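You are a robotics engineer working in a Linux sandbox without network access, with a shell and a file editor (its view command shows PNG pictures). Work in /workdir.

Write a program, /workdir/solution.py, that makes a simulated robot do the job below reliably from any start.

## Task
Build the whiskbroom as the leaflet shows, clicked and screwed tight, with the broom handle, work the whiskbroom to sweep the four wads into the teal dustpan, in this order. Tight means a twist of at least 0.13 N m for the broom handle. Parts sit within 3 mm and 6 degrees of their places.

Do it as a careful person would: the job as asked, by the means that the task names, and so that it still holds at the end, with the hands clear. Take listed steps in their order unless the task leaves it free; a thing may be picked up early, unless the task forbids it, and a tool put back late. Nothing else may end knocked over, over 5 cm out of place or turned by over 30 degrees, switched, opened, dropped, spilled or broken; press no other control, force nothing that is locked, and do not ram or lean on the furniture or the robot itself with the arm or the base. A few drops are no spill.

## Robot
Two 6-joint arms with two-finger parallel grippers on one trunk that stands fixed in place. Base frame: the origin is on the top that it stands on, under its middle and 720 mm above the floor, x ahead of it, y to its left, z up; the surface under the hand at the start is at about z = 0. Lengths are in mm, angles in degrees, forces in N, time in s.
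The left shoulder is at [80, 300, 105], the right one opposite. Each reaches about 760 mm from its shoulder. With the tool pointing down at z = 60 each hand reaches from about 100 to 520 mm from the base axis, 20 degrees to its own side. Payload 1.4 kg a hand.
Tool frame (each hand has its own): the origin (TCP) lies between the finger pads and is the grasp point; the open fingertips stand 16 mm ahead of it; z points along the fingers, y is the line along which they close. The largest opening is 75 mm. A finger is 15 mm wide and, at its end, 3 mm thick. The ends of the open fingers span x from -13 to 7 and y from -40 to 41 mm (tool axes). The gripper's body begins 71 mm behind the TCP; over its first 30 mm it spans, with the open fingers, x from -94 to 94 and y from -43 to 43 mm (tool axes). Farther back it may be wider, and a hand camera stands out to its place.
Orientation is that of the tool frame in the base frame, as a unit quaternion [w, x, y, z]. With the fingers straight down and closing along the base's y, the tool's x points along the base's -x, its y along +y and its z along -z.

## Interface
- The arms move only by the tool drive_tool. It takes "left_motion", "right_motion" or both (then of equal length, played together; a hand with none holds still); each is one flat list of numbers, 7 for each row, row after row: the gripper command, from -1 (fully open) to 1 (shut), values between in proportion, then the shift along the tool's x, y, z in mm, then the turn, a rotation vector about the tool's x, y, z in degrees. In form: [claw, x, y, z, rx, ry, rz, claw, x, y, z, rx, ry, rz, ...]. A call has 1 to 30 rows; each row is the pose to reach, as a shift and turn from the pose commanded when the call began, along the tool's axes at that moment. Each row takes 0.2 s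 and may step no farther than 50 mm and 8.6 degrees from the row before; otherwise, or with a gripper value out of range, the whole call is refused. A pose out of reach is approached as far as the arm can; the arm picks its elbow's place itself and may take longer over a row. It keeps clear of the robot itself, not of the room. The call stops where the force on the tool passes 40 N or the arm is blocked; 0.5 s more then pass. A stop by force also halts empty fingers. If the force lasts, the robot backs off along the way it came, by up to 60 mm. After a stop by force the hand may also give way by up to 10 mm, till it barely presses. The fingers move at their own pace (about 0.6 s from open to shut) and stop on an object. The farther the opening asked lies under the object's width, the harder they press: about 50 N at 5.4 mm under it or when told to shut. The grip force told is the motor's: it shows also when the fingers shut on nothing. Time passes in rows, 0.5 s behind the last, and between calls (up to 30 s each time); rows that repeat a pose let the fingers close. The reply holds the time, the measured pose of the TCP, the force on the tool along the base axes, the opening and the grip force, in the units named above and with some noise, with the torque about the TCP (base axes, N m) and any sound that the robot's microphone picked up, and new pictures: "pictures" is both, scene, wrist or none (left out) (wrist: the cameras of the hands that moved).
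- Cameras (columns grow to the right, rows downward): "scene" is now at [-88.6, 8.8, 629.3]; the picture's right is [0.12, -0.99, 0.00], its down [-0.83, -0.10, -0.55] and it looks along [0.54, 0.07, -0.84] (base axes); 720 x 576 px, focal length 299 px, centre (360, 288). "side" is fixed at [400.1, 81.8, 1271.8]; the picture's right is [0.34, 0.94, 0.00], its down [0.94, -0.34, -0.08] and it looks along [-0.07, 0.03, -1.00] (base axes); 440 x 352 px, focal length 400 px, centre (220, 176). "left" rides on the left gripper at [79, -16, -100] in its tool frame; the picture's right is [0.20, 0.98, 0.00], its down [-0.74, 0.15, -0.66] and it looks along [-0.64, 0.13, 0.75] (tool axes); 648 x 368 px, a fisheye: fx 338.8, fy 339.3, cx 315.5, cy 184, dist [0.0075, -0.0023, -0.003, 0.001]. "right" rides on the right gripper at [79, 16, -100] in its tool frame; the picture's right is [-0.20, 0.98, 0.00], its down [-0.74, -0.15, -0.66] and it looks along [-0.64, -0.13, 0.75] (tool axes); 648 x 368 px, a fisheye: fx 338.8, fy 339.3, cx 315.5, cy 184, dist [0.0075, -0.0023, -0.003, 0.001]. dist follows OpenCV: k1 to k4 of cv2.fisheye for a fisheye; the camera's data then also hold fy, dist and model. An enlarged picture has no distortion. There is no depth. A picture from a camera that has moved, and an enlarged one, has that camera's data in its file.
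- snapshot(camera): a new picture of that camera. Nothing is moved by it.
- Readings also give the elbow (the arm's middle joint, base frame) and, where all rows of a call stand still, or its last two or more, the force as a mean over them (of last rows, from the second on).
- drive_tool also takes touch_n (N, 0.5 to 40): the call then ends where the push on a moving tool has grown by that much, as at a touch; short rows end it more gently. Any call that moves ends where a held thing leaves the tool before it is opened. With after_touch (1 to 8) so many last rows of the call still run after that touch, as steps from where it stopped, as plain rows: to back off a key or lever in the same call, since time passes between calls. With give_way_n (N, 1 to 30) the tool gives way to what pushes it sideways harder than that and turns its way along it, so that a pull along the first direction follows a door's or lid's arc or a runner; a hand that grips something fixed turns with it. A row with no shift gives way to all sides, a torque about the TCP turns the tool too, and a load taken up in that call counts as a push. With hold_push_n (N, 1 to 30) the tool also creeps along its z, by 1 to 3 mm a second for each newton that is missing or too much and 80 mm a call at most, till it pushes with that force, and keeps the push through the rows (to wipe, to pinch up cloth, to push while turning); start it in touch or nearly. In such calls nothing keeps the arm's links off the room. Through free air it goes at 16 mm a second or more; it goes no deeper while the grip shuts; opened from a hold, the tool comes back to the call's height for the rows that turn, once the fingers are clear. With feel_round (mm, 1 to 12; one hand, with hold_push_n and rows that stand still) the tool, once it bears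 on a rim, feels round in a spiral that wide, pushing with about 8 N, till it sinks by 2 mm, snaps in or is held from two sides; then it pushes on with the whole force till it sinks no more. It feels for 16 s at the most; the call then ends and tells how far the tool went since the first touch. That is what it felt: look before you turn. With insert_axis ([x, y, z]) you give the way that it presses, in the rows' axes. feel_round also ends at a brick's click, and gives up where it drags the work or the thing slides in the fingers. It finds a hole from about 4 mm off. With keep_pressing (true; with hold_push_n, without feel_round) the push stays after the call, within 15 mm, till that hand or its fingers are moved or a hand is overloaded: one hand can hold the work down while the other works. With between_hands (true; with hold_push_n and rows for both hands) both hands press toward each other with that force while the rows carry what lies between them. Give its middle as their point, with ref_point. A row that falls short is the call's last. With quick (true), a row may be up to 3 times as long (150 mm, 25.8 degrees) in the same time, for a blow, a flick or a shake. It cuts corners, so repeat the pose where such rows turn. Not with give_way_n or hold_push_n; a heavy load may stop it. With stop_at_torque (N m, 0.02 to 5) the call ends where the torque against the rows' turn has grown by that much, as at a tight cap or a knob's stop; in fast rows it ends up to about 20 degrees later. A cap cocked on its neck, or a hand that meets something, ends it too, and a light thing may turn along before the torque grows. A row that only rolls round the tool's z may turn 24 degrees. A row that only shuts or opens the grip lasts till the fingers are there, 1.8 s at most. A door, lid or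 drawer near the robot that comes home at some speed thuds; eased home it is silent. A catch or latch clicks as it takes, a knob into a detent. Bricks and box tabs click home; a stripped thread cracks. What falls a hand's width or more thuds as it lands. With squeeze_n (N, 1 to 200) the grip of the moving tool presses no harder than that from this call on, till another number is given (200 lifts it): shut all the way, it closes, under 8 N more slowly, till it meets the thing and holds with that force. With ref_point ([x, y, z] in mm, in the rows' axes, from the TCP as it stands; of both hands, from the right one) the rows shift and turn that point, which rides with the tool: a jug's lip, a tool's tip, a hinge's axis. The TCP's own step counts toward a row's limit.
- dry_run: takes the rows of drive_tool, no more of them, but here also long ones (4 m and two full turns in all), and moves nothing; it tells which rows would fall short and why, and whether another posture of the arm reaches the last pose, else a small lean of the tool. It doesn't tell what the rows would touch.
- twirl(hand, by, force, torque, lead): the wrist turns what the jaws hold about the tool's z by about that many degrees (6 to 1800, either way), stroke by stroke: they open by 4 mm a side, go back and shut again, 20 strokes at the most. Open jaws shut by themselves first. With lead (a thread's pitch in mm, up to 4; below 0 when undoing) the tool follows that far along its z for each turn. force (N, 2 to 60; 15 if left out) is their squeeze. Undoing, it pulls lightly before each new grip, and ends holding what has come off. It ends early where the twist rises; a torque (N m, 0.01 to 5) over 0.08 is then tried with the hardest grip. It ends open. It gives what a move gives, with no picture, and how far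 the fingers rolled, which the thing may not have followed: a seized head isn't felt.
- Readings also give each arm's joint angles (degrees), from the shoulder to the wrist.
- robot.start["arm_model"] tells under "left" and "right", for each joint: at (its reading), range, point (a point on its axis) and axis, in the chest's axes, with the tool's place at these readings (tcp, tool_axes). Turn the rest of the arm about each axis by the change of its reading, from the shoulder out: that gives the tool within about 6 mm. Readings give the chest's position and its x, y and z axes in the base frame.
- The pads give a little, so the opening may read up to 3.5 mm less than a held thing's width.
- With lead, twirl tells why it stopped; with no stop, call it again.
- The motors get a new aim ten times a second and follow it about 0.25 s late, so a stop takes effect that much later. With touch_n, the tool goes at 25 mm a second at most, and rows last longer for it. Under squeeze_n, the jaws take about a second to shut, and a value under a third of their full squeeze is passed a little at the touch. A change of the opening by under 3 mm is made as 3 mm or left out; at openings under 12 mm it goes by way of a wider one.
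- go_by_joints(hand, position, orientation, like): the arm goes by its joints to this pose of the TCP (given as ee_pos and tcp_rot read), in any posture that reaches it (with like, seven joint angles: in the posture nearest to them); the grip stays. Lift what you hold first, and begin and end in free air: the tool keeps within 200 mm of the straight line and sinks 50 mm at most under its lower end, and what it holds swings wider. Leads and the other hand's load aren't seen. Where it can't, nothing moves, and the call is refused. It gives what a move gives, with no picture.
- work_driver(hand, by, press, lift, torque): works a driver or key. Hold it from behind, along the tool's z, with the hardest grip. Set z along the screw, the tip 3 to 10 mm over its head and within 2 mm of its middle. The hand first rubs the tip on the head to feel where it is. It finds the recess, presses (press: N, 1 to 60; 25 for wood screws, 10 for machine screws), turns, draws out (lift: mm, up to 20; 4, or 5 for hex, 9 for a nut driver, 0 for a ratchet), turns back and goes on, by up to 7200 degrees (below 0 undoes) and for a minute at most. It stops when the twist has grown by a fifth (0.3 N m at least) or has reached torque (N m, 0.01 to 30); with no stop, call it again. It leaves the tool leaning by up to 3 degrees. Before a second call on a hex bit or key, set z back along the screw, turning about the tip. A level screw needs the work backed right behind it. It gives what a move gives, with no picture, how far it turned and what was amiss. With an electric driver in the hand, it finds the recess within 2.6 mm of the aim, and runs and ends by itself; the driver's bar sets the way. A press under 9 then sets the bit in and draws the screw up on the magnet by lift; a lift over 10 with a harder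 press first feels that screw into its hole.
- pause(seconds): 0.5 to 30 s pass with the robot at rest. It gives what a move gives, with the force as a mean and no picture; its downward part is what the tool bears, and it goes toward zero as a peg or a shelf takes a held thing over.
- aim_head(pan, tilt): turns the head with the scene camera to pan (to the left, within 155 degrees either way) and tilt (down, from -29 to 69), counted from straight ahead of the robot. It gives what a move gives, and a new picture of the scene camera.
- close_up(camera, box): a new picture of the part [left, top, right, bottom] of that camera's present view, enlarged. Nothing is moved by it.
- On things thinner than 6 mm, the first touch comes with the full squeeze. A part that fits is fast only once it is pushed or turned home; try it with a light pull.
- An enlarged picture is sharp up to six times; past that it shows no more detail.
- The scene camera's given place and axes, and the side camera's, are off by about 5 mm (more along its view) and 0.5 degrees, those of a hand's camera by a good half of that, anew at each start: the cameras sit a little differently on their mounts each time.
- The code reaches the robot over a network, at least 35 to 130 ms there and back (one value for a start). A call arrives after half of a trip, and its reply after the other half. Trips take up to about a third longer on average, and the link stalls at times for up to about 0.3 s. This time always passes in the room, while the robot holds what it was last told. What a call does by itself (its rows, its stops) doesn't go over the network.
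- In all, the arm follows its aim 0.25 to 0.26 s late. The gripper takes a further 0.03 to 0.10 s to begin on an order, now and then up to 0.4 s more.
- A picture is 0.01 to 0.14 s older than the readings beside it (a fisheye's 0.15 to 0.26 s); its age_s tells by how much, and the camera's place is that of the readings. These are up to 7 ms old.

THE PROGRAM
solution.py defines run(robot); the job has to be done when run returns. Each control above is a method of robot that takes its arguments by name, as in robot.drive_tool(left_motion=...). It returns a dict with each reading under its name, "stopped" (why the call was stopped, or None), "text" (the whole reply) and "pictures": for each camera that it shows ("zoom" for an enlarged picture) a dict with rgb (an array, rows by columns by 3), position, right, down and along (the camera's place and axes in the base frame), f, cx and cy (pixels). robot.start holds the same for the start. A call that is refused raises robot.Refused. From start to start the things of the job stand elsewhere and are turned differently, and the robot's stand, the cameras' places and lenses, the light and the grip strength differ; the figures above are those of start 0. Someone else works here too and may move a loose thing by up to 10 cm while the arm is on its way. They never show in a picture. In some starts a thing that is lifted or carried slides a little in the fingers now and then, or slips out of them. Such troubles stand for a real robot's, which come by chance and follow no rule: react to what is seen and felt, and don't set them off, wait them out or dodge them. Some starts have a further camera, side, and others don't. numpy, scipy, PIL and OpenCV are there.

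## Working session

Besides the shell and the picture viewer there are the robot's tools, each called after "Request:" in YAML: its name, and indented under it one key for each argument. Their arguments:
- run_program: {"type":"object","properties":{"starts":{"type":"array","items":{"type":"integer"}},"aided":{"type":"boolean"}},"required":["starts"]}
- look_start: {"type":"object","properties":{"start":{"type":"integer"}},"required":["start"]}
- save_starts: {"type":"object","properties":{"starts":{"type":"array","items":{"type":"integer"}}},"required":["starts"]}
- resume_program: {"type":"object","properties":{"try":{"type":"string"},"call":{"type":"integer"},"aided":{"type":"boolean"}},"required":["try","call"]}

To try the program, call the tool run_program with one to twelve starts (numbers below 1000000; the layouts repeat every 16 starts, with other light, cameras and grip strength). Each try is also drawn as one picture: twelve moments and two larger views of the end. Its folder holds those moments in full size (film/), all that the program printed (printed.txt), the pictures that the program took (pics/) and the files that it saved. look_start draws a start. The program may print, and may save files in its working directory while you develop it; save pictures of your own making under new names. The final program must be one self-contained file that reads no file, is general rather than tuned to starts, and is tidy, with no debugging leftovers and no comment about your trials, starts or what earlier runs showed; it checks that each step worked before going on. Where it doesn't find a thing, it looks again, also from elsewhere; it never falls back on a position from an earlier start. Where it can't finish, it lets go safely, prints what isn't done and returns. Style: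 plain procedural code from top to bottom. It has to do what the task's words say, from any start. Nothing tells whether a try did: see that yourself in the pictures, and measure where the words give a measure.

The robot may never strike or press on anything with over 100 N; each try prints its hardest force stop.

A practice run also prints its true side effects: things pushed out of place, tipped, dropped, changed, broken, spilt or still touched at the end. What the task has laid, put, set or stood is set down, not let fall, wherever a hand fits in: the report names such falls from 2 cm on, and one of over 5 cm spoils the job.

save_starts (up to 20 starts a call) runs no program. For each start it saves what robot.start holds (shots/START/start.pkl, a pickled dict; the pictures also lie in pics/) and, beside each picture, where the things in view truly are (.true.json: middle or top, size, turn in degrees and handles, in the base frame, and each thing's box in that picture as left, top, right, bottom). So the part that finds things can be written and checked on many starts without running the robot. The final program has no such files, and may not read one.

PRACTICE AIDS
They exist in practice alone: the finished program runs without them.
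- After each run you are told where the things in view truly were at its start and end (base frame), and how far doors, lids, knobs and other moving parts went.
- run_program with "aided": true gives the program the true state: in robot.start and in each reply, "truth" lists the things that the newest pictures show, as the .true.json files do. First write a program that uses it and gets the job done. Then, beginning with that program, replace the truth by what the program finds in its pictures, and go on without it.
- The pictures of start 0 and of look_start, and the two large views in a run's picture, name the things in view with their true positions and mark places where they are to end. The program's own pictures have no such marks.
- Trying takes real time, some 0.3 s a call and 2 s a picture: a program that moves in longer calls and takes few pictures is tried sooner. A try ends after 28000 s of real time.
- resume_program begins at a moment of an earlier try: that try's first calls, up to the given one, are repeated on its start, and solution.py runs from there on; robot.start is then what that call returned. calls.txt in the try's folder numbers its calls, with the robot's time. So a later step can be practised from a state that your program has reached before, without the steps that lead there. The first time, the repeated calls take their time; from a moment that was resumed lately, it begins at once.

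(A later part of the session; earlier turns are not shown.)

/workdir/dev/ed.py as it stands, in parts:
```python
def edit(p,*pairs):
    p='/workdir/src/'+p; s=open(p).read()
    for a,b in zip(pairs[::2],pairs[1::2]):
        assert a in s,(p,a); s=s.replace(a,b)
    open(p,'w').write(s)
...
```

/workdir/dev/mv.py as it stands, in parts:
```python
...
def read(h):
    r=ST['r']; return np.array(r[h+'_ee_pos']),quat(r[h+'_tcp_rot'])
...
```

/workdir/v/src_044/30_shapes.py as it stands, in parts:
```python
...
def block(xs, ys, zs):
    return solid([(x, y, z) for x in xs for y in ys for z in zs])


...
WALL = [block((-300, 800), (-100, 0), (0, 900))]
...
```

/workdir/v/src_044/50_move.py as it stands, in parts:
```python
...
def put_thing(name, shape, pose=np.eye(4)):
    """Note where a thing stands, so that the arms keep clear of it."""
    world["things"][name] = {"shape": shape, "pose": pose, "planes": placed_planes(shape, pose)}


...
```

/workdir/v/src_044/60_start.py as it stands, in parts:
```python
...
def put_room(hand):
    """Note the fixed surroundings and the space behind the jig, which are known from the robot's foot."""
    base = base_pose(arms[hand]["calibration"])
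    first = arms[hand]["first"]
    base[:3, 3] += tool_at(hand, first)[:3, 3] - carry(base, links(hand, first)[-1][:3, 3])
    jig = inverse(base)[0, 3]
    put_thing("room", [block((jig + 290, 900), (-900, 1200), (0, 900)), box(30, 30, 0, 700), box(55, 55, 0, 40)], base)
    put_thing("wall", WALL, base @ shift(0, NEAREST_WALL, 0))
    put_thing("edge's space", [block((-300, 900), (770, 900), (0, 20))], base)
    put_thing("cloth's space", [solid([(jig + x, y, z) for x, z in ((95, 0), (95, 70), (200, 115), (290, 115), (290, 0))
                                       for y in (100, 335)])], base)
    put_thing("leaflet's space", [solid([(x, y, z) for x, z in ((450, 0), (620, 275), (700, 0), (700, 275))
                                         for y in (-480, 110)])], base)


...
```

```bash
cd /workdir; python dev/q3.py "range(16)" > v/q3a.txt; python - <<'E'
exec(open('dev/ed.py').read())
edit('60_start.py','''    put_thing("wall", WALL,''','''    put_thing("furniture", [block((-900, -175), (-900, 60), (0, 900))], base)
    put_thing("wall", WALL,''')
E
python dev/q3.py "range(16)" > v/q3b.txt; diff v/q3a.txt v/q3b.txt | head; grep -n "\-\-\-" v/q3b.txt | wc -l; cat src/80_sweep.py
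```

```text
26
# ---------------------------------------------------------------- sweeping
# Strokes are planned from above in the dustpan's frame, with places as complex numbers.

SWEEPING_PLACE = np.array([10, 480, 12.0])
SWEEPING_SIGHTS = {"left": ((0.35, 0, -1), (0.7, -0.5, -1), (0.5, 0.6, -1), (0.1, -0.3, -1), (0, 0.4, -1), (0.9, 0, -1)),
                   "right": ((0.2, 0.8, -1), (0.7, 0.9, -1), (-0.2, 0.8, -1), (0.3, 0.5, -1))}
WAD_RADIUS = 16
TOUCHING = 6 + WAD_RADIUS
DEEPEST = 56
TIP_HEIGHT = 4


def find_wad(name, views):
    """Note where the pictures show a wad; tells whether they do."""
    colour = PARTS[name]["colours"][0]
    world["things"].pop(name, None)
    grid = np.moveaxis(np.mgrid[-340:340:4, -260:320:4], 0, -1) + SWEEPING_PLACE[:2]
    points = np.c_[grid.reshape(-1, 2), ground_level(grid).ravel() + 15]
    some = np.flatnonzero(sum(likeness(view, colour, points) > 0 for view in views))
    votes = np.zeros(len(points))
    votes[some] = sum(evidence(view, name, colour, points[some]) for view in views) if len(some) else 0
    votes = cv2.GaussianBlur(votes.clip(0).reshape(grid.shape[:2]), (0, 0), 2).ravel()
    if votes.max() < 0.4:
        return False
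    near = (np.linalg.norm(points - points[votes.argmax()], axis=1) < 20) & (votes > 0.7 * votes.max())
    put_part(name, shift(np.average(points[near], axis=0, weights=votes[near]) - (0, 0, 15)))
    return True


def find_dustpan(views):
    if "dustpan" in world["things"]:
        pose = world["things"].pop("dustpan")["pose"]
        pose, share = refit("dustpan", views, pose)
        if share > 0.3 and colour_match("dustpan", views, pose) > 0.7:
            put_part("dustpan", pose)
            return True
    find_parts(["dustpan"], views, SWEEPING_PLACE + (60, 0, 0), 280)
    return "dustpan" in world["things"]


def survey_wads(hand):
    """Look at the sweeping place from one side after another; tells whether the dustpan and all wads were found."""
    sights = [pose_of(name)[:3, 3] + 15 * UP for name in WADS if name in world["things"]]
    if "dustpan" in world["things"]:
        sights += list(carry(pose_of("dustpan"), [(x, y, 15) for x in (20, 70, LIP) for y in (-70, 0, 70)]))
    middle = np.mean(sights + [SWEEPING_PLACE] * 5, 0)
    put_thing("dustpan's space", [block((-220, 330), (320, 720), (0, 80))])
    views, found = [], False
    for toward in SWEEPING_SIGHTS[hand]:
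        try:
            if views or not arms[hand]["watching"]:
                go_to_look(hand, middle, 260, 350, toward, slack=15, but=["dustpan", *WADS], sights=sights)
        except NoView:
            continue
        views.append(study_from_here(hand, middle, 260))
        found = (hand == "right" or len(views) > 1) and all([find_dustpan(views)] + [find_wad(name, views) for name in WADS])
        if found:
            break
    del world["things"]["dustpan's space"]
    arms[hand]["watching"] = found and hand == "right"
    return found


def flat(points):
    return points[..., 0] + 1j * points[..., 1]


def wad_places():
    return flat(carry(inverse(pose_of("dustpan")), [pose_of(name)[:3, 3] for name in WADS]))


def on_dustpan(places):
    return (places.real > 0) & (places.real < LIP + 8) & (np.abs(places.imag) < PAN_INSIDE + 5)


def work_left(places):
    """For each wad 0 if it is in the dustpan, else 1 and more the farther it is from the way in."""
    x, y = places.real, np.abs(places.imag)
    outside = (y > PAN_INSIDE - 15) & (x > CREST) | (y > PAN_INSIDE) | (x < 0)
    way = 1 + (y - 35).clip(0) / 80 + (x - 250).clip(0) / 200 + outside * (LIP + 45 - x).clip(0) / 50
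    return np.where(~outside & (x < CREST - 12), 0, way)


def random_strokes(places, count, chance):
    """Strokes that begin behind a wad; many end in the dustpan. Gives the bristles' middles and headings."""
    wad = chance.choice(places[work_left(places) > 0], count)
    home = chance.random(count) < 0.5
    gate = np.minimum(wad.real + 20, LIP + chance.uniform(5, 90, count)) + 1j * chance.normal(0, 14, count)
    inward = np.angle(wad - gate + 40) * chance.uniform(0, 1.3, count).clip(0, 1) + np.pi + chance.normal(0, 0.3, count)
    first = np.where(home, inward, chance.uniform(0, 2 * np.pi, count))
    start = wad - np.exp(1j * first) * (chance.uniform(36, 60, count) + 1j * chance.uniform(-66, 66, count))
    way = np.exp(chance.uniform(3.8, 5.3, count) + 1j * (first + chance.normal(0, 0.25, count)))
    middle = np.where(home, gate, start + way / 2)
    end = np.where(home, DEEPEST + 6 + 1j * gate.imag.clip(-5, 5), start + way)
    last = np.where(home, np.pi, first + chance.normal(0, 0.3, count))
    share = np.where(home, chance.uniform(0.5, 1, count), 0.5)
    spread = np.array([np.interp(np.linspace(0, 2, 33), (0, 1, 2), row) for row in np.eye(3)])
    return np.c_[start, middle, end] @ spread, np.c_[first, first + share * (last - first), last] @ spread


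def hits_wall(middles, headings):
    """Which strokes take the bristles across a side wall of the dustpan anywhere but at its low end."""
    along = (np.array([-1, 1])[:, None, None] * (PAN_INSIDE + 1) - middles.imag) / (np.cos(headings) + 1e-9)
    x = middles.real - along * np.sin(headings)
    return ((np.abs(along) < BRISTLE_REACH + 5) & (x > -10) & (x < LIP - 12)).any((0, 2))


def push_wads(middles, headings, places):
    """The work that is likely to be left after each stroke; it is infinite if a wad would be landed on or jammed."""
    wads = np.tile(places, (len(middles), 1))
    doubt, lost = np.full(wads.shape, 5.0), np.zeros(wads.shape, bool)
    turns = np.exp(1j * headings)[..., None]
    was = (wads - middles[:, :1]) / turns[:, 0]
    bad = (np.abs(was.real) < TOUCHING + 10) & (np.abs(was.imag) < BRISTLE_REACH + WAD_RADIUS + 8)
    for i in range(1, middles.shape[1]):
        now = (wads - middles[:, i, None]) / turns[:, i]
        touched = (now.real < TOUCHING) & (was.real > 0) & (np.abs(now.imag) < BRISTLE_REACH + WAD_RADIUS) & ~lost
        doubt += touched * (0.4 * np.abs(now.imag - was.imag) + 0.05 * (TOUCHING - now.real))
        lost |= touched & (np.abs(now.imag) + doubt > BRISTLE_REACH) & (work_left(wads) > 0)
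        was = np.where(touched & ~lost, TOUCHING + 0.5j * (now.imag + was.imag), now)
        apart = was[..., None] - was[:, None]
        overlap = (2 * WAD_RADIUS - np.abs(apart)).clip(0) * (apart != 0) * (touched[..., None] | touched[:, None])
        shove = (overlap * apart / (np.abs(apart) + 1e-9)).sum(2) * (wads.real > CREST)
        was = was + shove.real.clip(0) + 0.5j * shove.imag
        doubt += 0.25 * np.abs(shove)
        wads = middles[:, i, None] + was * turns[:, i]
        x, y = wads.real, np.abs(wads.imag)
        past_tip = np.minimum(np.abs(places.imag) + 2, np.interp(x, (LIP - 22, LIP), (81, 96))) * on_dustpan(places)
        within = (x > 0) & (y < np.maximum(past_tip, PAN_INSIDE - (WAD_RADIUS + doubt / 2) * (x > CREST)))
        bad |= touched & ~within & (np.abs(x - LIP / 2 + 10) < LIP / 2 + 15) & (y < PAN_INSIDE + WAD_RADIUS + doubt / 2)
    left = (work_left(wads) + 0.3 * lost + 0.004 * doubt).sum(1)
    return np.where(bad.any(1) | hits_wall(middles, headings), np.inf, left), wads


def broom_poses(middles, headings):
    """The poses of the broom along strokes: upright, with its tips just over the table, the mat or the ramp."""
    pan = pose_of("dustpan")
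    places = middles[..., None] + np.exp(1j * headings)[..., None] * (8 + 1j * np.linspace(-1, 1, 5) * (BRISTLE_REACH + 6))
    ramp = np.interp(places.real, (CREST, LIP, LIP + 25), (9.6, 2.5, 0)) * (np.abs(places.imag) < 100) * (places.real > 0)
    ground = ground_level(carry(pan, np.stack([places.real, places.imag, 0 * ramp], -1)))
    poses = np.tile(np.eye(4), middles.shape + (1, 1))
    poses[..., :3, 3] = np.stack([middles.real, middles.imag, np.maximum(ramp, ground).max(-1) + TIP_HEIGHT], -1)
    poses[..., :2, :2] = np.stack([np.stack([np.cos(headings), -np.sin(headings)], -1),
                                   np.stack([np.sin(headings), np.cos(headings)], -1)], -2)
    return pan @ poses


def plan_stroke(grip, batch=0):
    """The broom's poses along the best of a batch of strokes, for the tool at grip on the broom; None if none helps."""
    places = wad_places()
    chance = np.random.default_rng([len(world["tried"]), batch])
    middles, headings = random_strokes(places, 12000, chance)
    left, ends = push_wads(middles, headings, places)
    hopeful = np.flatnonzero(left < work_left(places).sum())
    poses = broom_poses(middles[hopeful], headings[hopeful])
    ends = carry(pose_of("dustpan"), np.stack([ends.real, ends.imag, 0 * ends.real + 6], -1))[hopeful]
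    room = gaps(all_solids(WADS + ["table", "dustpan"]), ends.reshape(-1, 3)).reshape(-1, len(WADS))
    crowded = ((room < WAD_RADIUS + 5) & (np.abs(flat(ends) - flat(np.array([pose_of(name)[:3, 3] for name in WADS]))) > 1)).any(1)
    reach = np.array([joint_room(rough_joints("left", poses @ twin @ grip)).min(1) for twin in world["grips"]["broom"]["twins"]])
    costs = left[hopeful] + 0.4 / reach.max(0).clip(0.1, 15) + poses[..., 2, 3].mean(1) / 30
    costs[crowded | (reach.max(0) < 3) | (poses[..., 2, 3].max(1) > 15)] = np.inf
    clearance = clearance_test("left", WADS + ["table", "mat"])
    for i in np.argsort(costs)[:150]:
        stroke = poses[i] @ world["grips"]["broom"]["twins"][reach[:, i].argmax()]
        tried = [stroke[-1], *stroke[::2], shift(0, 0, 45) @ stroke[0], shift(0, 0, 45) @ stroke[-1]]
        joints = (joints_for("left", pose @ grip) for pose in tried)
        if costs[i] < np.inf and all(step is not None and clearance(step) > 4.5 for step in joints):
            return stroke
    return None


def sweep_once(stroke):
    """Come down behind the wads, push them along a stroke and lift the broom off them."""
    travel("left", joints_along("left", [tool_for("left", shift(0, 0, 45) @ stroke[0])])[0])
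    rest("left")
    check_hold("left", [take_picture("left", carry(held_pose("left"), (0, 0, 120)), 110)])
    glide("left", tool_for("left", stroke[0]), 7)
    tools = [tool_for("left", pose) for pose in stroke]
    follow("left", [pose for a, b in zip(tools, tools[1:]) for pose in poses_between(a, b, 9)] + tools[-1:] * 2)
    back = 8 * unit(stroke[-4][:3, 3] - stroke[-1][:3, 3]) * (1, 1, 0)
    follow("left", poses_between(tools[-1], shift(back + 8 * UP) @ tools[-1], 6)
           + poses_between(shift(back + 8 * UP) @ tools[-1], shift(0, 0, 45) @ tools[-1], 10))


def stand_back():
    """Hold the broom beside the sweeping place, out of the right camera's sight."""
    clearance = clearance_test("left")
    for x, y in ((-170, 590), (-120, 640), (-60, 660)):
        for yaw in (50, 230, 25, 205, 75, 255):
            joints = joints_for("left", tool_for("left", shift(x, y, 70) @ turn_z(yaw)), 5)
            if joints is not None and clearance(joints) > world["margin"]:
                return travel("left", joints)
    raise Trouble("no place was found to hold the broom aside")


def move_dustpan():
    """Set the dustpan down beyond the wads that lie on the table, with its mouth toward them."""
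    for name, riding in zip(WADS, on_dustpan(wad_places())):
        if riding:
            del world["things"][name]
    wads = np.array([pose_of(name)[:3, 3] for name in WADS if name in world["things"]] or [SWEEPING_PLACE - (110, 0, 0)])
    others = all_solids(["dustpan", "table"])
    points = skin(PAN, 15)
    for toward in (0, 15, -15, 30, -30, 45, 60):
        along = carry(turn_z(-toward), wads)
        for gap, aside in ((55, 0), (55, 30), (55, -30), (55, 60), (90, 0), (90, 50), (90, 100)):
            pose = turn_z(toward) @ shift(along[:, 0].max() + gap + LIP, along[:, 1].mean() + aside, 0) @ turn_z(180)
            if gaps(others, carry(pose, points)).min() > 10 and effort("left", "dustpan", station(pose)) < np.inf:
                fetch("left", "dustpan", station(pose))
                return set_down("left", pose)
    raise Trouble("no place was found for the dustpan")


def take_broom():
    """Take the broom by its handle so that the hand can work it all over the sweeping place."""
    middle = shift(*SWEEPING_PLACE[:2], 70)
    ends = [middle @ shift(x, 0, 0) @ turn_z(yaw) @ inverse(middle) for x, yaw in ((-150, 15), (100, -15), (100, 40))]
    fetch("left", "broom", station(middle, *ends))


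def faces_wads():
    """Whether the wads on the table lie before the dustpan's mouth."""
    places = wad_places()
    return abs(np.angle((places[~on_dustpan(places)] - CREST).sum(), deg=True)) < 55


def sweep_with_broom():
    """Sweep stroke by stroke while the right camera watches, until no stroke is left that would help."""
    for _ in range(10):
        for batch in range(4):
            stroke = plan_stroke(inverse(arms["left"]["held"][1]), batch)
            if stroke is not None:
                break
            park("right")
        world["stuck"] = stroke is None
        if stroke is None:
            return
        sweep_once(stroke)
        stand_back()
        if not survey_wads("right") or not work_left(wad_places()).any():
            return


def sweep_wads():
    """Sweep until a look with the empty hand shows all wads in the dustpan."""
    for _ in range(6):
        park("right")
        if "held" in arms["left"]:
            put_aside("left")
        if "broom" not in world["things"]:
            search("broom")
            park("right")
        set_jaws("left", 75)
        if not survey_wads("left"):
            raise Trouble("the dustpan and the four wads were not all found")
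        if not work_left(wad_places()).any():
            return
        if world.pop("stuck", False) or not faces_wads():
            move_dustpan()
        else:
            take_broom()
            sweep_with_broom()
    raise Trouble("not all wads went into the dustpan")

grep: warning: stray \ before -
grep: warning: stray \ before -
```

```bash
cd /workdir; cat src/90_run.py; cat src/55_grip.py; grep -n "PRINT" runs/045_start250/log.txt runs/045_start251/log.txt | cut -c1-200
```

```text
# ---------------------------------------------------------------- the job


def get_clear(hand):
    """After a trouble, note what has slipped from the fingers and take the hand out of tight places."""
    arm = arms[hand]
    rest(hand)
    arm["watching"] = False
    if "held" in arm:
        name, pose = held(hand)
        if opening(hand) < arm["gripped"] - 4:
            note_release(hand, pose)
            del world["things"][name]
            world["put on"] = None
        elif name == world["put on"]:
            release(hand, pose)
        elif length(pose[:2, 3]) < 90:
            clear = sum(JOINTS[name][:2]) + 24 if name in JOINTS else 115
            glide(hand, shift(0, 0, max(0, clear - pose[2, 3])) @ tool_now(hand), 4)
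    elif arm["claw"] > 0.9 and opening(hand) > 3:
        set_jaws(hand, opening(hand) + 20)
        glide(hand, tool_now(hand) @ shift(0, 0, -35), 6)
    if clearance_test(hand)(read_joints(hand)) < 3 and "held" not in arm:
        glide(hand, backed(tool_now(hand)), 6)


def recover():
    """Park the empty hands; a part that gives trouble twice in one grip is put down to be taken anew."""
    for hand in SIDE:
        get_clear(hand)
        recalibrate(hand)
    for hand in sorted(SIDE, key=lambda hand: "held" in arms[hand]):
        if "held" in arms[hand]:
            arms[hand]["troubles"] += 1
            if arms[hand]["troubles"] % 2 == 0:
                put_aside(hand)
        if "held" not in arms[hand]:
            park(hand)


def persist(step, *arguments):
    """Try a step again after troubles."""
    for attempt in range(14):
        try:
            if attempt:
                recover()
            return step(*arguments)
        except SETBACKS as trouble:
            print(trouble)
    raise Trouble("giving up after fourteen attempts")


def withdraw():
    """Put down whatever is still held and park both arms."""
    for hand in SIDE:
        for _ in range(2):
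            try:
                get_clear(hand)
                if "held" in arms[hand]:
                    put_aside(hand)
                park(hand)
                break
            except SETBACKS as trouble:
                print(trouble)


def finish_broom():
    """From here on the built parts count as one thing that stands in the jig."""
    for name in world["built"]:
        del world["things"][name]
    put_part("broom", BROOM_IN_JIG)
    world["in holder"].add("broom")
    world["built"], world["put on"] = [], None


def get_ready():
    """Calibrate both arms on the kit and find the loose parts."""
    rise()
    persist(find_kit, "left")
    persist(park, "left")
    persist(find_kit, "right")
    persist(find_loose_parts)
    for name in LOOSE:
        if name not in world["things"]:
            persist(search, name)


def run(robot):
    begin(robot)
    undone = ["fitting the " + name for name in ORDER] + ["sweeping"]
    try:
        get_ready()
        for name in ORDER:
            persist(add_part, name)
            undone.pop(0)
        finish_broom()
        persist(sweep_wads)
        undone.pop(0)
    except SETBACKS as trouble:
        print(trouble)
    withdraw()
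    print("Not done: " + ", ".join(undone) if undone else "The broom is built and all four wads are in the dustpan.")
# ---------------------------------------------------------------- choosing a grip


def hand_balls(width):
    finger = FINGER_SKIN + (0, width / 2, 0)
    return np.vstack([HAND_BALLS, balls(finger, 0), balls(finger * (1, -1, 1), 0)])


def grips(name, twins, firm, weak=(), axis=np.eye(4)):
    """The ways to hold a part, firm ones and such as only carry it, and the turns that leave it looking the same.

    Each kind is the height on the axis that is gripped, how far along the pads that is,
    the width there, the headings from which it may be taken, and a cost.
    """
    solids = placed_planes(PARTS[name]["shape"], np.eye(4))
    options = []
    for kind in [*firm, *weak]:
        height, depth, width, headings, cost = kind
        around = hand_balls(width + 3)
        for toward in headings:
            for lean in range(-132, 133, 3):
                tool = axis @ leaning((0, 0, height), toward, lean) @ shift(0, 0, -depth)
                if (gaps(solids, carry(tool, around[:, :3])) - 1.2 * around[:, 3]).min() > 0:
                    options.append((tool, width, cost + abs(lean) / 40, kind in weak))
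    return {**dict(zip(("tools", "widths", "costs", "weak"), map(np.array, zip(*options)))), "twins": np.array(twins)}


def tipped(name, tool):
    """The tool's pose for setting a squat part down on the edge of its foot, from where it falls upright."""
    excess = angle_between(tool[:3, 2], -UP) - (45 if tool[2, 0] < 0 else 28)
    pose = turn(min(excess, 42) * (excess > 10) * unit(np.cross(UP, tool[:3, 2])))
    return shift(0, 0, -carry(pose, PARTS[name]["shape"][0]["corners"])[:, 2].min()) @ pose @ tool


def all_grips():
    half, round_ = [np.eye(4), turn_z(180)], [turn_z(yaw) for yaw in range(0, 360, 10)]

    def flipped(height):
        return round_ + [shift(0, 0, height) @ turn_x(180) @ twin for twin in round_]

    sides = ((24.4, [0]), (18, [90]))
    tuft = grips(TUFTS[0], half, [(92, depth, *side, cost) for side in sides for depth, cost in ((9, 0), (12, 2))],
                 [(60, 11, 21, [0], 4)])
    cap = grips("cap", half, [(10.6, 9, 25, range(0, 180, 10), 0), (6, 10, 25, range(0, 180, 10), 0)])
    cap["tipped"] = np.array([tipped("cap", tool) for tool in cap["tools"]])
    return {"shoulder": grips("shoulder", half, [(34, 6, 30, [90], 0)], [(68, depth, 10, range(0, 180, 15), cost) for depth, cost in ((7, 3), (11.5, 6))]),
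            "collar": grips("collar", flipped(12), [(10.6, 9, 29, [0], 0), (6, 9, 29, [0], 0), (8, 12, 29, [0], 2)]),
            "handle": grips("handle", round_, [(48, 6, 21, [0], 0), (48, 10, 21, [0], 2)]),
            "sleeve": grips("sleeve", flipped(47), [(24, 6, 25.5, [0], 0), (38, 6, 25.5, [0], 0.5), (24, 10, 25.5, [0], 2)]),
            "cap": cap,
            "broom": grips("broom", half, [(170, 6, 21, range(-10, 11, 5), 0)]),
            "dustpan": grips("dustpan", half[:1], [(way, 6, 26, range(0, 360, 10), way / 20) for way in (22, 40, 60)], axis=PAN_HANDLE),
            **{name: tuft for name in TUFTS}}


FLOORS = ("table", "mat", "holders")
SPARE_WIDTH = 15


def backed(tool, way=35):
    """The pose from which the tool comes to a grip."""
    return shift(way * unit(UP - tool[:3, 2])) @ tool


def station(pose, *moves, weak=0.0, steepest=180, tools="tools"):
    """A place for a part, with the motions that the hand must be able to make with it there.

    weak is what a weak grip costs there, steepest the lean beyond which the tool pushes badly,
    and tools tells whether the part may be tipped.
    """
    return {"pose": pose, "moves": moves or (shift(0, 0, 40),), "weak": weak, "steepest": steepest, "tools": tools}


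def hopeful_costs(hand, name, place):
    """What each grip on each twin of the part costs at a station, as far as reach and the ground tell."""
    ways = world["grips"][name]
    tools = place["pose"] @ ways["twins"][:, None] @ ways[place["tools"]]
    joints = rough_joints(hand, tools)
    room = ease(joints)
    ok = room > 2.5
    for move in place["moves"]:
        room[ok] = np.minimum(room[ok], ease(rough_joints(hand, move @ tools[ok])))
        ok = room > 2.5
    half = np.broadcast_to(ways["widths"], ok.shape)[ok][:, None, None] / 2 + SPARE_WIDTH / 2
    corners = np.array([(x, side * y, z, 0, side) for side in (-1, 1) for x, y, z in ((6.5, 3, 15.5), (-6.5, 3, 15.5), (-94, 25, -51))]
                       + [(*carry(camera_mount(hand, arms[hand]["calibration"]), (0, 0, -10)), 21, 0)])
    points = corners[:, :3] + half * np.outer(corners[:, 4], (0, 1, 0))
    points = points @ tools[ok][:, :3, :3].transpose(0, 2, 1) + tools[ok][:, None, :3, 3]
    floors = [planes for floor in FLOORS for planes in world["things"][floor]["planes"]]
    heights = gaps(floors, points.reshape(-1, 3)).reshape(-1, len(corners)) - corners[:, 3]
    costs = np.full(ok.shape, np.inf)
    costs[ok] = np.where(heights.min(1) > 0, 2 / (heights.min(1).clip(0) + 0.5) + 20 / room[ok] + 12 / (heights[:, 2:].min(1, initial=99, where=corners[2:, 2] < 0).clip(0) + 2)
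                         + 10 * np.abs(tools[ok][:, 2, 1]) + np.abs(joints[ok][:, 4] - 90) / 30, np.inf)
    leans = np.degrees(np.arccos(-tools[..., 2, 2].clip(-1, 1)))
    for tool in place.get("tried", ()):
        costs += 3 * (np.abs(tools - tool) < (0.3, 0.3, 0.3, 15)).all((-2, -1))
    return costs + np.where(ways["weak"], place["weak"], 0) + (leans - place["steepest"]).clip(0) / 1.5


def crowding(hand, name, place, tool, width):
    """What it costs that other things are near when the tool grips the part at a station."""
    clearance = clearance_test(hand, (name,) + FLOORS[:2], width + SPARE_WIDTH)
    gap = 10.0
    for pose in [tool, backed(tool), backed(tool, 15)] + [move @ tool for move in place["moves"]]:
        joints = joints_for(hand, pose)
        gap = min(gap, -1 if joints is None else clearance(joints))
        if gap < 1:
            return np.inf
    return 10 / gap - 1


def spare_stations(name):
    """Free places where a part can be put down to be taken in another way."""
    part = PARTS[name]
    spots = [] if name == "dustpan" else [(-125, -40, MAT_TOP), (-125, 50, MAT_TOP)]
    if name == "broom":
        spots = [(x, y, MAT_TOP * (y < 300)) for x, y in ((-125, -10), (-150, -10), (-125, -60), (-200, 500))]
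    points = skin(part["shape"], 12)
    others = all_solids((name,) + FLOORS)
    places = []
    for rest in part["rests"]:
        upright = rest[2, 2] > 0.99
        if upright and name in TUFTS + ["broom"]:
            continue
        round_ = upright and len(world["grips"][name]["twins"]) > 2
        for spot in spots:
            for yaw in range(0, 1 if round_ else 180 if upright else 360, 10 if upright else 30):
                pose = shift(spot) @ turn_z(yaw) @ rest
                if gaps(others, carry(pose, points)).min() > 15:
                    places.append(station(pose, tools="tipped" if upright and name == "cap" else "tools"))
    return places


def plan_move(hand, name, here, goal):
    """Choose how to take a part and where to bring it: to the goal, or to where it can be taken better.

    Gives the tool's pose for the grip, the width gripped, the part's new pose, whether that is the goal,
    and the cost of the whole way.
    """
    ways = world["grips"][name]
    places = [here, goal]
    costs = np.array([hopeful_costs(hand, name, place) for place in places]) + ways["costs"] / 2
    best, checked, spares = costs.min(1), set(), None
    for _ in range(3000):
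        to_go, take_up = [best[1]], []
        for _ in range(3 * (len(places) > 2)):
            take_up.append(np.where(at_rest, best[2:] + to_go[-1], np.inf))
            to_go.append((best[2:] + take_up[-1].min(1)[:, None]).min(0) + 8)
        totals = best[0] + np.array(to_go)
        if totals.min() > 22 and spares is None:
            spares = spare_stations(name)
            places += spares
            at_rest = np.array([np.isclose(ways[place["tools"]], ways["tools"]).all((1, 2)) for place in spares])
            costs = np.array([*costs, *(hopeful_costs(hand, name, place) + ways["costs"] / 2 for place in spares)])
            best = costs.min(1)
            continue
        if totals.min() == np.inf:
            break
        regrips, grip = np.unravel_index(totals.argmin(), totals.shape)
        chain = [(0, grip)]
        for later in take_up[:regrips][::-1]:
            via = (best[2:, grip] + later.min(1)).argmin()
            chain += [(via + 2, grip), (via + 2, later[via].argmin())]
            grip = chain[-1][1]
        chain = [(i, costs[i, :, grip].argmin(), grip) for i, grip in chain + [(1, grip)]]
        tools = [places[i]["pose"] @ ways["twins"][twin] @ ways[places[i]["tools"]][grip] for i, twin, grip in chain]
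        if checked.issuperset(chain):
            return tools[0], ways["widths"][chain[0][2]], tools[1] @ inverse(tools[0]) @ here["pose"], regrips == 0, totals.min()
        for (i, twin, grip), tool in zip(chain, tools):
            if (i, twin, grip) not in checked:
                checked.add((i, twin, grip))
                costs[i, twin, grip] += crowding(hand, name, places[i], tool, ways["widths"][grip])
                best[i, grip] = costs[i, :, grip].min()
    raise Trouble(f"the {hand} hand found no way to take the {name}")


def lifting_station(name):
    """The station where a part is now; grips that were tried there before cost more."""
    return {**station(pose_of(name), shift(0, 0, 100 if name == "broom" else 45)), "tried": world["tried"]}


def effort(hand, name, goal):
    """What it would cost a hand to bring a part to its station; infinite if it cannot."""
    try:
        return plan_move(hand, name, lifting_station(name), goal)[-1]
    except Trouble:
        return np.inf


runs/045_start250/log.txt:196:[663 t=1330 cpu=175] PRINT the right arm does not reach that far 
runs/045_start250/log.txt:199:[667 t=1340 cpu=176] PRINT the right arm does not reach that far 
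runs/045_start251/log.txt:102:[313 t=539 cpu=90] PRINT the right arm did not get through: stopped in row 5 (right hand): the held thing left the tool; the commanded pose is now the measured one 
runs/045_start251/log.txt:127:[410 t=707 cpu=110] PRINT the shoulder did not go on 
runs/045_start251/log.txt:145:[469 t=799 cpu=122] PRINT the shoulder did not go on 
```

```bash
cd /workdir; grep -c "l ---" v/q3b.txt; grep "[0-9]l ---" v/q3b.txt | cut -c1-220 | head -5; sed -n 170,230p runs/045_start250/log.txt | cut -c1-220; echo; sed -n 98,165p runs/045_start251/log.txt | cut -c1-220
```

```text
26
0 1 1l h0 l42 lo 5|1r h90 l51 lo 5|2l h0 l33 lo 14|2r h90 l57 lo 5|3l ---|3r h90 l63 lo 7|4l h0 l39 lo 5|5l h0 l39 lo 5|6l h0 l36 lo 5
0 2 1l h0 l42 lo 5|1r h90 l51 lo 5|2l ---|2r h90 l57 lo 5|3l ---|3r h90 l63 lo 7|4l h0 l42 lo 6|5l h0 l39 lo 5|6l h0 l39 lo 5
1 1 1l h0 l42 lo 5|1r h90 l51 lo 5|2l h0 l36 lo 8|2r h90 l57 lo 6|3l ---|3r h90 l60 lo 7|4l h0 l39 lo 6|5l h0 l36 lo 5|6l h0 l36 lo 5
1 2 1l h0 l39 lo 5|1r h90 l51 lo 5|2l h0 l36 lo 7|2r h90 l54 lo 5|3l ---|3r h90 l60 lo 6|4l h0 l36 lo 5|5l h0 l36 lo 5|6l h0 l33 lo 5
2 1 1l h0 l36 lo 5|1r h90 l48 lo 4|2l h0 l30 lo 8|2r h90 l54 lo 5|3l ---|3r h90 l60 lo 6|4l h0 l33 lo 5|5l h0 l30 lo 5|6l h0 l30 lo 5
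[564 t=1123 cpu=149] plan_move right cap ('h15 l48 lo', np.int64(25), array([-118.,  -40.,   22.]), np.False_)
[572 t=1146 cpu=149] settle 3 [-0.4 -0.2 -0.6] [ 0.  -0.1 -0.4]
[573 t=1147 cpu=149] take right cap [0.0, 23.8]
[578 t=1161 cpu=150] check_hold [-0.  -0.3 -0.6 -0.  -3.3 -0.2] at [-116.6  -39.4   41.7] share 0.85 [-1.0]
[582 t=1168 cpu=150] set_down right 
[592 t=1190 cpu=158] best_pose cap (array([-128.6,  -38.5,   26.1]), 'tilt', 124, 'yaw', -19, np.float64(0.76))
[592 t=1190 cpu=160] plan_move right cap ('h-2 l35 lo', np.int64(25), array([-119.,  -43.,   22.]), np.False_)
[599 t=1216 cpu=161] settle 1 [-0.5 -0.3  0.1] [ 0.3 -0.2  0.1]
[600 t=1217 cpu=161] take right cap [0.0, 23.5]
[604 t=1224 cpu=162] check_hold [ 2.1 -0.4 -3.1 -0.1 -0.4 -0.2] at [-115.   -43.9   37. ] share 0.92 [-1.0]
[608 t=1231 cpu=162] set_down right 
[617 t=1245 cpu=169] best_pose cap (array([-120.1,  -41.6,   21.8]), 'tilt', 89, 'yaw', -124, np.float64(0.78))
[617 t=1245 cpu=169] plan_move right cap ('h-53 l15 hi', np.int64(25), array([  0.,  -0., 275.]), np.True_)
[624 t=1263 cpu=169] settle 2 [-0.  -0.   0.2] [-0.1 -0.3  0. ]
[625 t=1264 cpu=169] take right cap [0.0, 23.2]
[636 t=1289 cpu=172] check_hold [-2.3  0.5 -0.   1.2  4.2  0.1] at [ -1.8  -2.6 294.5] share 0.73 [0.81, 0.74]
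[641 t=1300 cpu=172] settle 4 [-0.8  0.2  0.7] [-0.1 -0.  -0.2]
[643 t=1300 cpu=172] check_hold [ 1.8 -0.4  1.6  0.3 -0.8  0.1] at [  0.7   0.  287. ] share 0.73 [0.82, 0.71]
[647 t=1310 cpu=172] settle 4 [0.5 0.5 0.7] [ 0.1 -0.1 -0. ]
[649 t=1310 cpu=173] check_hold [ 1.1 -0.4  0.6  0.1 -0.5 -0. ] at [  1.3  -0.2 286.2] share 0.76 [0.84, 0.73]
[652 t=1317 cpu=173] settle 3 [ 0.5  0.  -0.1] [-0.2  0.3 -0.1]
[654 t=1317 cpu=173] check_hold [ 1.  -0.3  0.5  0.2 -0.1 -0. ] at [  1.6   0.5 285.3] share 0.76 [0.84, 0.67]
[655 t=1320 cpu=173] settle 1 [ 0.2  0.  -0.1] [ 0.2  0.4 -0. ]
[657 t=1320 cpu=173] check_hold [-3.3  1.3 -1.8  0.6  1.3  0.2] at [ -3.    1.1 283.5] share 0.80 [0.82, 0.78]
[661 t=1330 cpu=173] settle 4 [-0.1  0.3 -1.8] [-0.2 -0.1  0.2]
[663 t=1330 cpu=175] check_hold [ 1.6 -0.6  0.9 -0.1 -0.8 -0. ] at [  1.4  -1.  283.8] share 0.73 [0.86, 0.78]
[663 t=1330 cpu=175] PRINT the right arm does not reach that far 
[664 t=1332 cpu=175] get_clear left None
[666 t=1335 cpu=175] get_clear right None
[667 t=1340 cpu=176] PRINT the right arm does not reach that far 
[668 t=1341 cpu=176] get_clear left None
[670 t=1343 cpu=176] get_clear right None
[674 t=1356 cpu=177] check_hold [-0.4  0.3 -1.3  1.1  1.9 -0.1] at [-119.7  -42.9   37.3] share 0.85 [-1.0]
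[678 t=1362 cpu=177] set_down right 
[678 t=1362 cpu=177] put_aside right None
[680 t=1370 cpu=179] plan_move right cap ('h-53 l15 hi', np.int64(25), array([  0.,   0., 275.]), np.True_)
[689 t=1391 cpu=186] best_pose cap (array([-119. ,  -44.3,   21.8]), 'tilt', 90, 'yaw', -120, np.float64(0.8))
[689 t=1391 cpu=188] plan_move right cap ('h-50 l16 hi', np.int64(25), array([  0.,   0., 275.]), np.True_)
[697 t=1411 cpu=188] settle 3 [-0.6  0.3 -0.6] [ 0.1 -0.1  0.1]
[698 t=1412 cpu=188] take right cap [0.0, 23.2]
[709 t=1436 cpu=191] check_hold [-1.4  0.4  1.3 -0.2 -0.1  0.1] at [  0.1  -1.7 297.9] share 0.78 [0.81, 0.67]
[714 t=1448 cpu=191] settle 4 [ 0.3  0.  -0. ] [-0.4  0.1  0.1]
[716 t=1448 cpu=191] check_hold [ 0.   0.  -0.1  0.4  1.6 -0. ] at [  0.   -0.1 284.4] share 0.76 [0.81, 0.7]
[719 t=1455 cpu=191] HEARD snap
[719 t=1455 cpu=191] push right True
[721 t=1458 cpu=191] TRUTH cap (array([  1.,   1., 288.]), 'yaw', 1.0, 'tilt', 0, 'bar', [409.0, 57.0, 95.0], 0)
[722 t=1459 cpu=191] CHECKPOINT cap 445 MB 07:48
[734 t=1477 cpu=194] best_pose dustpan (array([ 66.2, 475. ,  71.6]), 'tilt', 112, 'yaw', -178, np.float64(0.29))
[734 t=1477 cpu=195] best_pose dustpan (array([115. , 449.8,   0. ]), 'tilt', 0, 'yaw', 165, np.float64(0.71))
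[734 t=1477 cpu=195] survey_wads left (True, [array([5., 3.]), array([-0.,  3.]), array([3., 2.]), array([6., 4.]), array([3., 2.])], (array([166.+132.j, 255.+134.j, 186. +34.j, 276. +67.j]), array([2.4 , 2.27, 1.  , 1.5
[734 t=1477 cpu=195] plan_move left broom ('h10 l63 lo', np.int64(21), array([ 10., 480.,  70.]), np.True_)
[741 t=1496 cpu=196] settle 1 [ 0.3 -0.5  0.3] [-0.  -0.1 -0.2]
[742 t=1497 cpu=196] take left broom [19.5, 38.2]
[744 t=1503 cpu=196] CHECKPOINT broom 445 MB 07:49
[744 t=1503 cpu=197] plan_stroke [(array([-200.,  360.,    4.]), 47), (array([-66., 485.,   4.]), -8), (array([ 54., 461.,  14.]), -15)]
[747 t=1511 cpu=199] check_hold [ 0.4  0.  -0.  -0.2 -0.  -0.1] at [-203.5  359.5   46. ] share 0.70 [-1.0]
[756 t=1538 cpu=201] best_pose dustpan (array([114.9, 451.5,   0.1]), 'tilt', 0, 'yaw', 165, np.float64(0.66))
[756 t=1538 cpu=201] survey_wads right (True, [array([5., 5.]), array([ 2., -3.]), array([ 2., -8.]), array([ 3., -3.]), array([3., 0.])], (array([165.+135.j,  45. +46.j,  41. +10.j,  46. -48.j]), array([2.44, 0.  , 0.  
[756 t=1538 cpu=202] plan_stroke [(array([-156.,  347.,    4.]), 56), (array([-118.,  413.,    4.]), 63), (array([-80., 480.,  10.]), 71)]
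[759 t=1546 cpu=202] check_hold [-0.2 -0.1 -0.1 -0.   0.1 -0.2] at [-159.6  339.6   44.5] share 0.70 [-1.0]
[766 t=1562 cpu=204] survey_wads right (True, [array([5., 4.]), array([ 2., -3.]), array([ 2., -8.]), array([ 3., -3.]), array([3., 1.])], (array([140.+12.j,  44.+46.j,  41. +9.j,  46.-48.j]), array([1., 0., 0., 0.]), ar

[311 t=537 cpu=90] settle 2 [ 0.7 -0.3 -1. ] [0.1 0.3 0.1]
[312 t=538 cpu=90] take right shoulder [0.0, 8.3]
[313 t=539 cpu=90] KEY stopped in row 5 (right hand) the held thing left the tool; the commanded pose is now the measured one
[313 t=539 cpu=90] STOP stopped in row 5 (right hand): the held thing left the tool; the commanded pose is now the measured one [array([ 65.,  23.,  99.,  61., 108., -86.])]
[313 t=539 cpu=90] PRINT the right arm did not get through: stopped in row 5 (right hand): the held thing left the tool; the commanded pose is now the measured one 
[314 t=540 cpu=90] get_clear left None
[315 t=541 cpu=90] get_clear right None
[329 t=567 cpu=95] best_pose shoulder (array([-94.5, -57.7,  27.5]), 'tilt', 94, 'yaw', -30, np.float64(0.72))
[329 t=567 cpu=95] search shoulder 
[329 t=567 cpu=95] plan_move right shoulder ('h-32 l1 hi', np.int64(10), array([ -0.,   0., 101.]), np.True_)
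[337 t=580 cpu=99] best_pose shoulder (array([-94.4, -57.7,  27.8]), 'tilt', 94, 'yaw', -27, np.float64(0.77))
[337 t=580 cpu=99] plan_move right shoulder ('h-22 l1 hi', np.int64(10), array([  0.,  -0., 101.]), np.True_)
[345 t=596 cpu=99] settle 2 [-0.1 -0.6 -0.6] [ 0.   0.3 -0.1]
[346 t=597 cpu=99] take right shoulder [0.0, 8.3]
[357 t=620 cpu=102] check_hold [  6.5   0.8   2.4   0.3 -12.    0.1] at [  6.3  -1.8 126.8] share 0.64 [0.65, 0.56]
[362 t=631 cpu=102] settle 4 [1.3 1.  0.6] [ 0.2 -0.2  0.1]
[364 t=631 cpu=103] check_hold [-0.5  0.   0.1 -0.1  0.1 -0.3] at [  0.4   1.9 117.7] share 0.62 [0.76, 0.56]
[368 t=640 cpu=103] settle 4 [0.3 0.5 1. ] [ 0.1 -0.3  0. ]
[370 t=640 cpu=103] check_hold [ 0.3  0.1  0.  -0.  -0.1 -0.1] at [  0.5   0.6 117.7] share 0.61 [0.72, 0.77]
[376 t=652 cpu=103] settle 4 [ 0.  -0.4  1.7] [ 0.2 -0.1 -0.1]
[378 t=652 cpu=105] check_hold [-5.8 -1.5 -2.2 -0.1 12.1  0. ] at [ -7.6  -3.8 115.8] share 0.56 [0.81, 0.7]
[382 t=663 cpu=105] settle 4 [-0.  -0.3 -1.9] [-0.3  0.3  0.2]
[384 t=663 cpu=106] check_hold [-1.   0.3  1.  -0.5  0.5 -1.2] at [ -2.1  -1.1 114.4] share 0.59 [0.69, 0.61]
[390 t=676 cpu=106] settle 4 [ 1.2 -1.  -1.2] [-0.4  0.3 -0.1]
[392 t=676 cpu=107] check_hold [-0.1  0.1  0.1 -0.   0.2 -0.8] at [ -0.2  -1.5 115. ] share 0.57 [0.59, 0.56]
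[398 t=690 cpu=107] settle 4 [-0.6 -0.3  0. ] [-0.2  0.3 -0. ]
[400 t=690 cpu=109] check_hold [-0.8  0.3 -0.4  0.1  0.5 -1.1] at [ -2.   -0.3 116.2] share 0.59 [0.57, 0.72]
[406 t=703 cpu=109] settle 4 [0.  0.2 0. ] [-0.1  0.2  0.3]
[408 t=703 cpu=110] check_hold [ 0.3 -0.   0.1  0.  -0.2 -0.4] at [ -1.3   0.  116.2] share 0.56 [0.46, 0.71]
[410 t=707 cpu=110] PRINT the shoulder did not go on 
[411 t=708 cpu=110] get_clear left None
[413 t=711 cpu=110] get_clear right None
[422 t=727 cpu=113] check_hold [ 0.1 -0.4 -0.1  0.   0.2 -0.6] at [ -0.7  -1.8 124.2] share 0.55 [0.61, 0.65]
[427 t=738 cpu=113] settle 4 [ 0.9 -1.7 -0.3] [ 0.   0.  -0.2]
[429 t=738 cpu=114] check_hold [ 0.1  0.1  0.1 -0.1 -0.3 -0.1] at [  0.3  -0.9 116.1] share 0.55 [0.62, 0.68]
[434 t=748 cpu=114] settle 3 [ 0.3 -0.2  0.2] [-0.1 -0.1 -0. ]
[436 t=748 cpu=115] check_hold [ 0.5 -0.   0.1 -0.  -0.3 -0.1] at [ -0.4  -0.3 116.7] share 0.51 [0.54, 0.79]
[439 t=755 cpu=115] settle 1 [-0.  -0.3  0.1] [-0.1 -0.3  0.1]
[441 t=755 cpu=117] check_hold [ 0.3 -0.2  0.2 -0.1 -0.3 -0. ] at [ -1.   -0.2 116.4] share 0.51 [0.61, 0.82]
[447 t=768 cpu=117] settle 4 [ 0.1  0.3 -1. ] [-0.2  0.1  0. ]
[449 t=768 cpu=118] check_hold [-0.2 -0.2 -0.1 -0.1  0.3 -0.3] at [ -0.6  -0.2 115.5] share 0.51 [0.5, 0.93]
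[453 t=777 cpu=118] settle 2 [ 0.   0.3 -0.7] [ 0.1 -0.1  0.3]
[455 t=777 cpu=119] check_hold [ 0.1 -1.1  0.2 -0.6 -0.9  1.3] at [ -1.6  -1.  115.3] share 0.42 [0.62, 0.73]
[460 t=788 cpu=119] settle 3 [-0.3 -0.4 -0.6] [ 0.  -0.3 -0.1]
[462 t=788 cpu=121] check_hold [ 0.6 -0.1  0.5 -0.2 -0.2  0.2] at [ -1.   -1.9 116.4] share 0.41 [0.52, 0.68]
[465 t=794 cpu=121] settle 1 [ 0.   0.3 -0. ] [ 0.1 -0.2 -0. ]
[467 t=794 cpu=122] check_hold [ 0.8  0.6  0.3  0.  -0.6 -0. ] at [ -0.   -0.2 116.5] share 0.36 [0.54, 0.68]
[469 t=799 cpu=122] PRINT the shoulder did not go on 
[470 t=800 cpu=122] get_clear left None
[472 t=802 cpu=122] get_clear right None
[477 t=822 cpu=124] check_hold [-0.4 -0.4  0.9 -0.5  0.1  0.1] at [-147.3  -70.9   45.3] share 0.46 [-1.0]
[481 t=828 cpu=124] set_down right 
[481 t=828 cpu=124] put_aside right None
[482 t=833 cpu=124] plan_move right shoulder ('h60 l3 lo', np.int64(10), array([ -0.,  -0., 101.]), np.True_)
[490 t=843 cpu=128] best_pose shoulder (array([-150.1,  -77.9,   27. ]), 'tilt', 93, 'yaw', -113, np.float64(0.67))
[490 t=843 cpu=128] plan_move right shoulder ('h46 l3 lo', np.int64(10), array([  0.,  -0., 101.]), np.True_)
[496 t=854 cpu=128] settle 1 [ 0.2  0.7 -1. ] [ 0.2  0.1 -0.1]
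[497 t=855 cpu=128] take right shoulder [0.0, 8.3]
[507 t=876 cpu=130] check_hold [ 0.8 -0.1  0.2  0.2  0.1  0.6] at [ -1.3  -3.6 123.7] share 0.54 [0.57, 0.62]
[511 t=884 cpu=130] settle 3 [ 0.1  0.3 -0.5] [-0.1 -0.  -0. ]
[513 t=884 cpu=131] check_hold [ 0.6 -0.1  0.2 -0.1  0.3  0.1] at [  0.6  -0.1 116.1] share 0.59 [0.6, 0.67]
[518 t=896 cpu=131] plan_move right shoulder ('h90 l48 lo', np.int64(30), array([  0.,  -0., 103.]), np.True_)
[525 t=909 cpu=131] settle 1 [0.1 0.7 1.9] [0.2 0.  0. ]
[526 t=910 cpu=131] take right shoulder [0.0, 28.3]
[527 t=913 cpu=131] HEARD snap
[527 t=913 cpu=131] push right True
[529 t=915 cpu=131] TRUTH shoulder (array([  0.9,   1.1, 139. ]), 'yaw', 180.0, 'tilt', 0, 'bar', [449.0, -7.0, 95.0], 0)
[530 t=916 cpu=131] CHECKPOINT shoulder 422 MB 07:35
```

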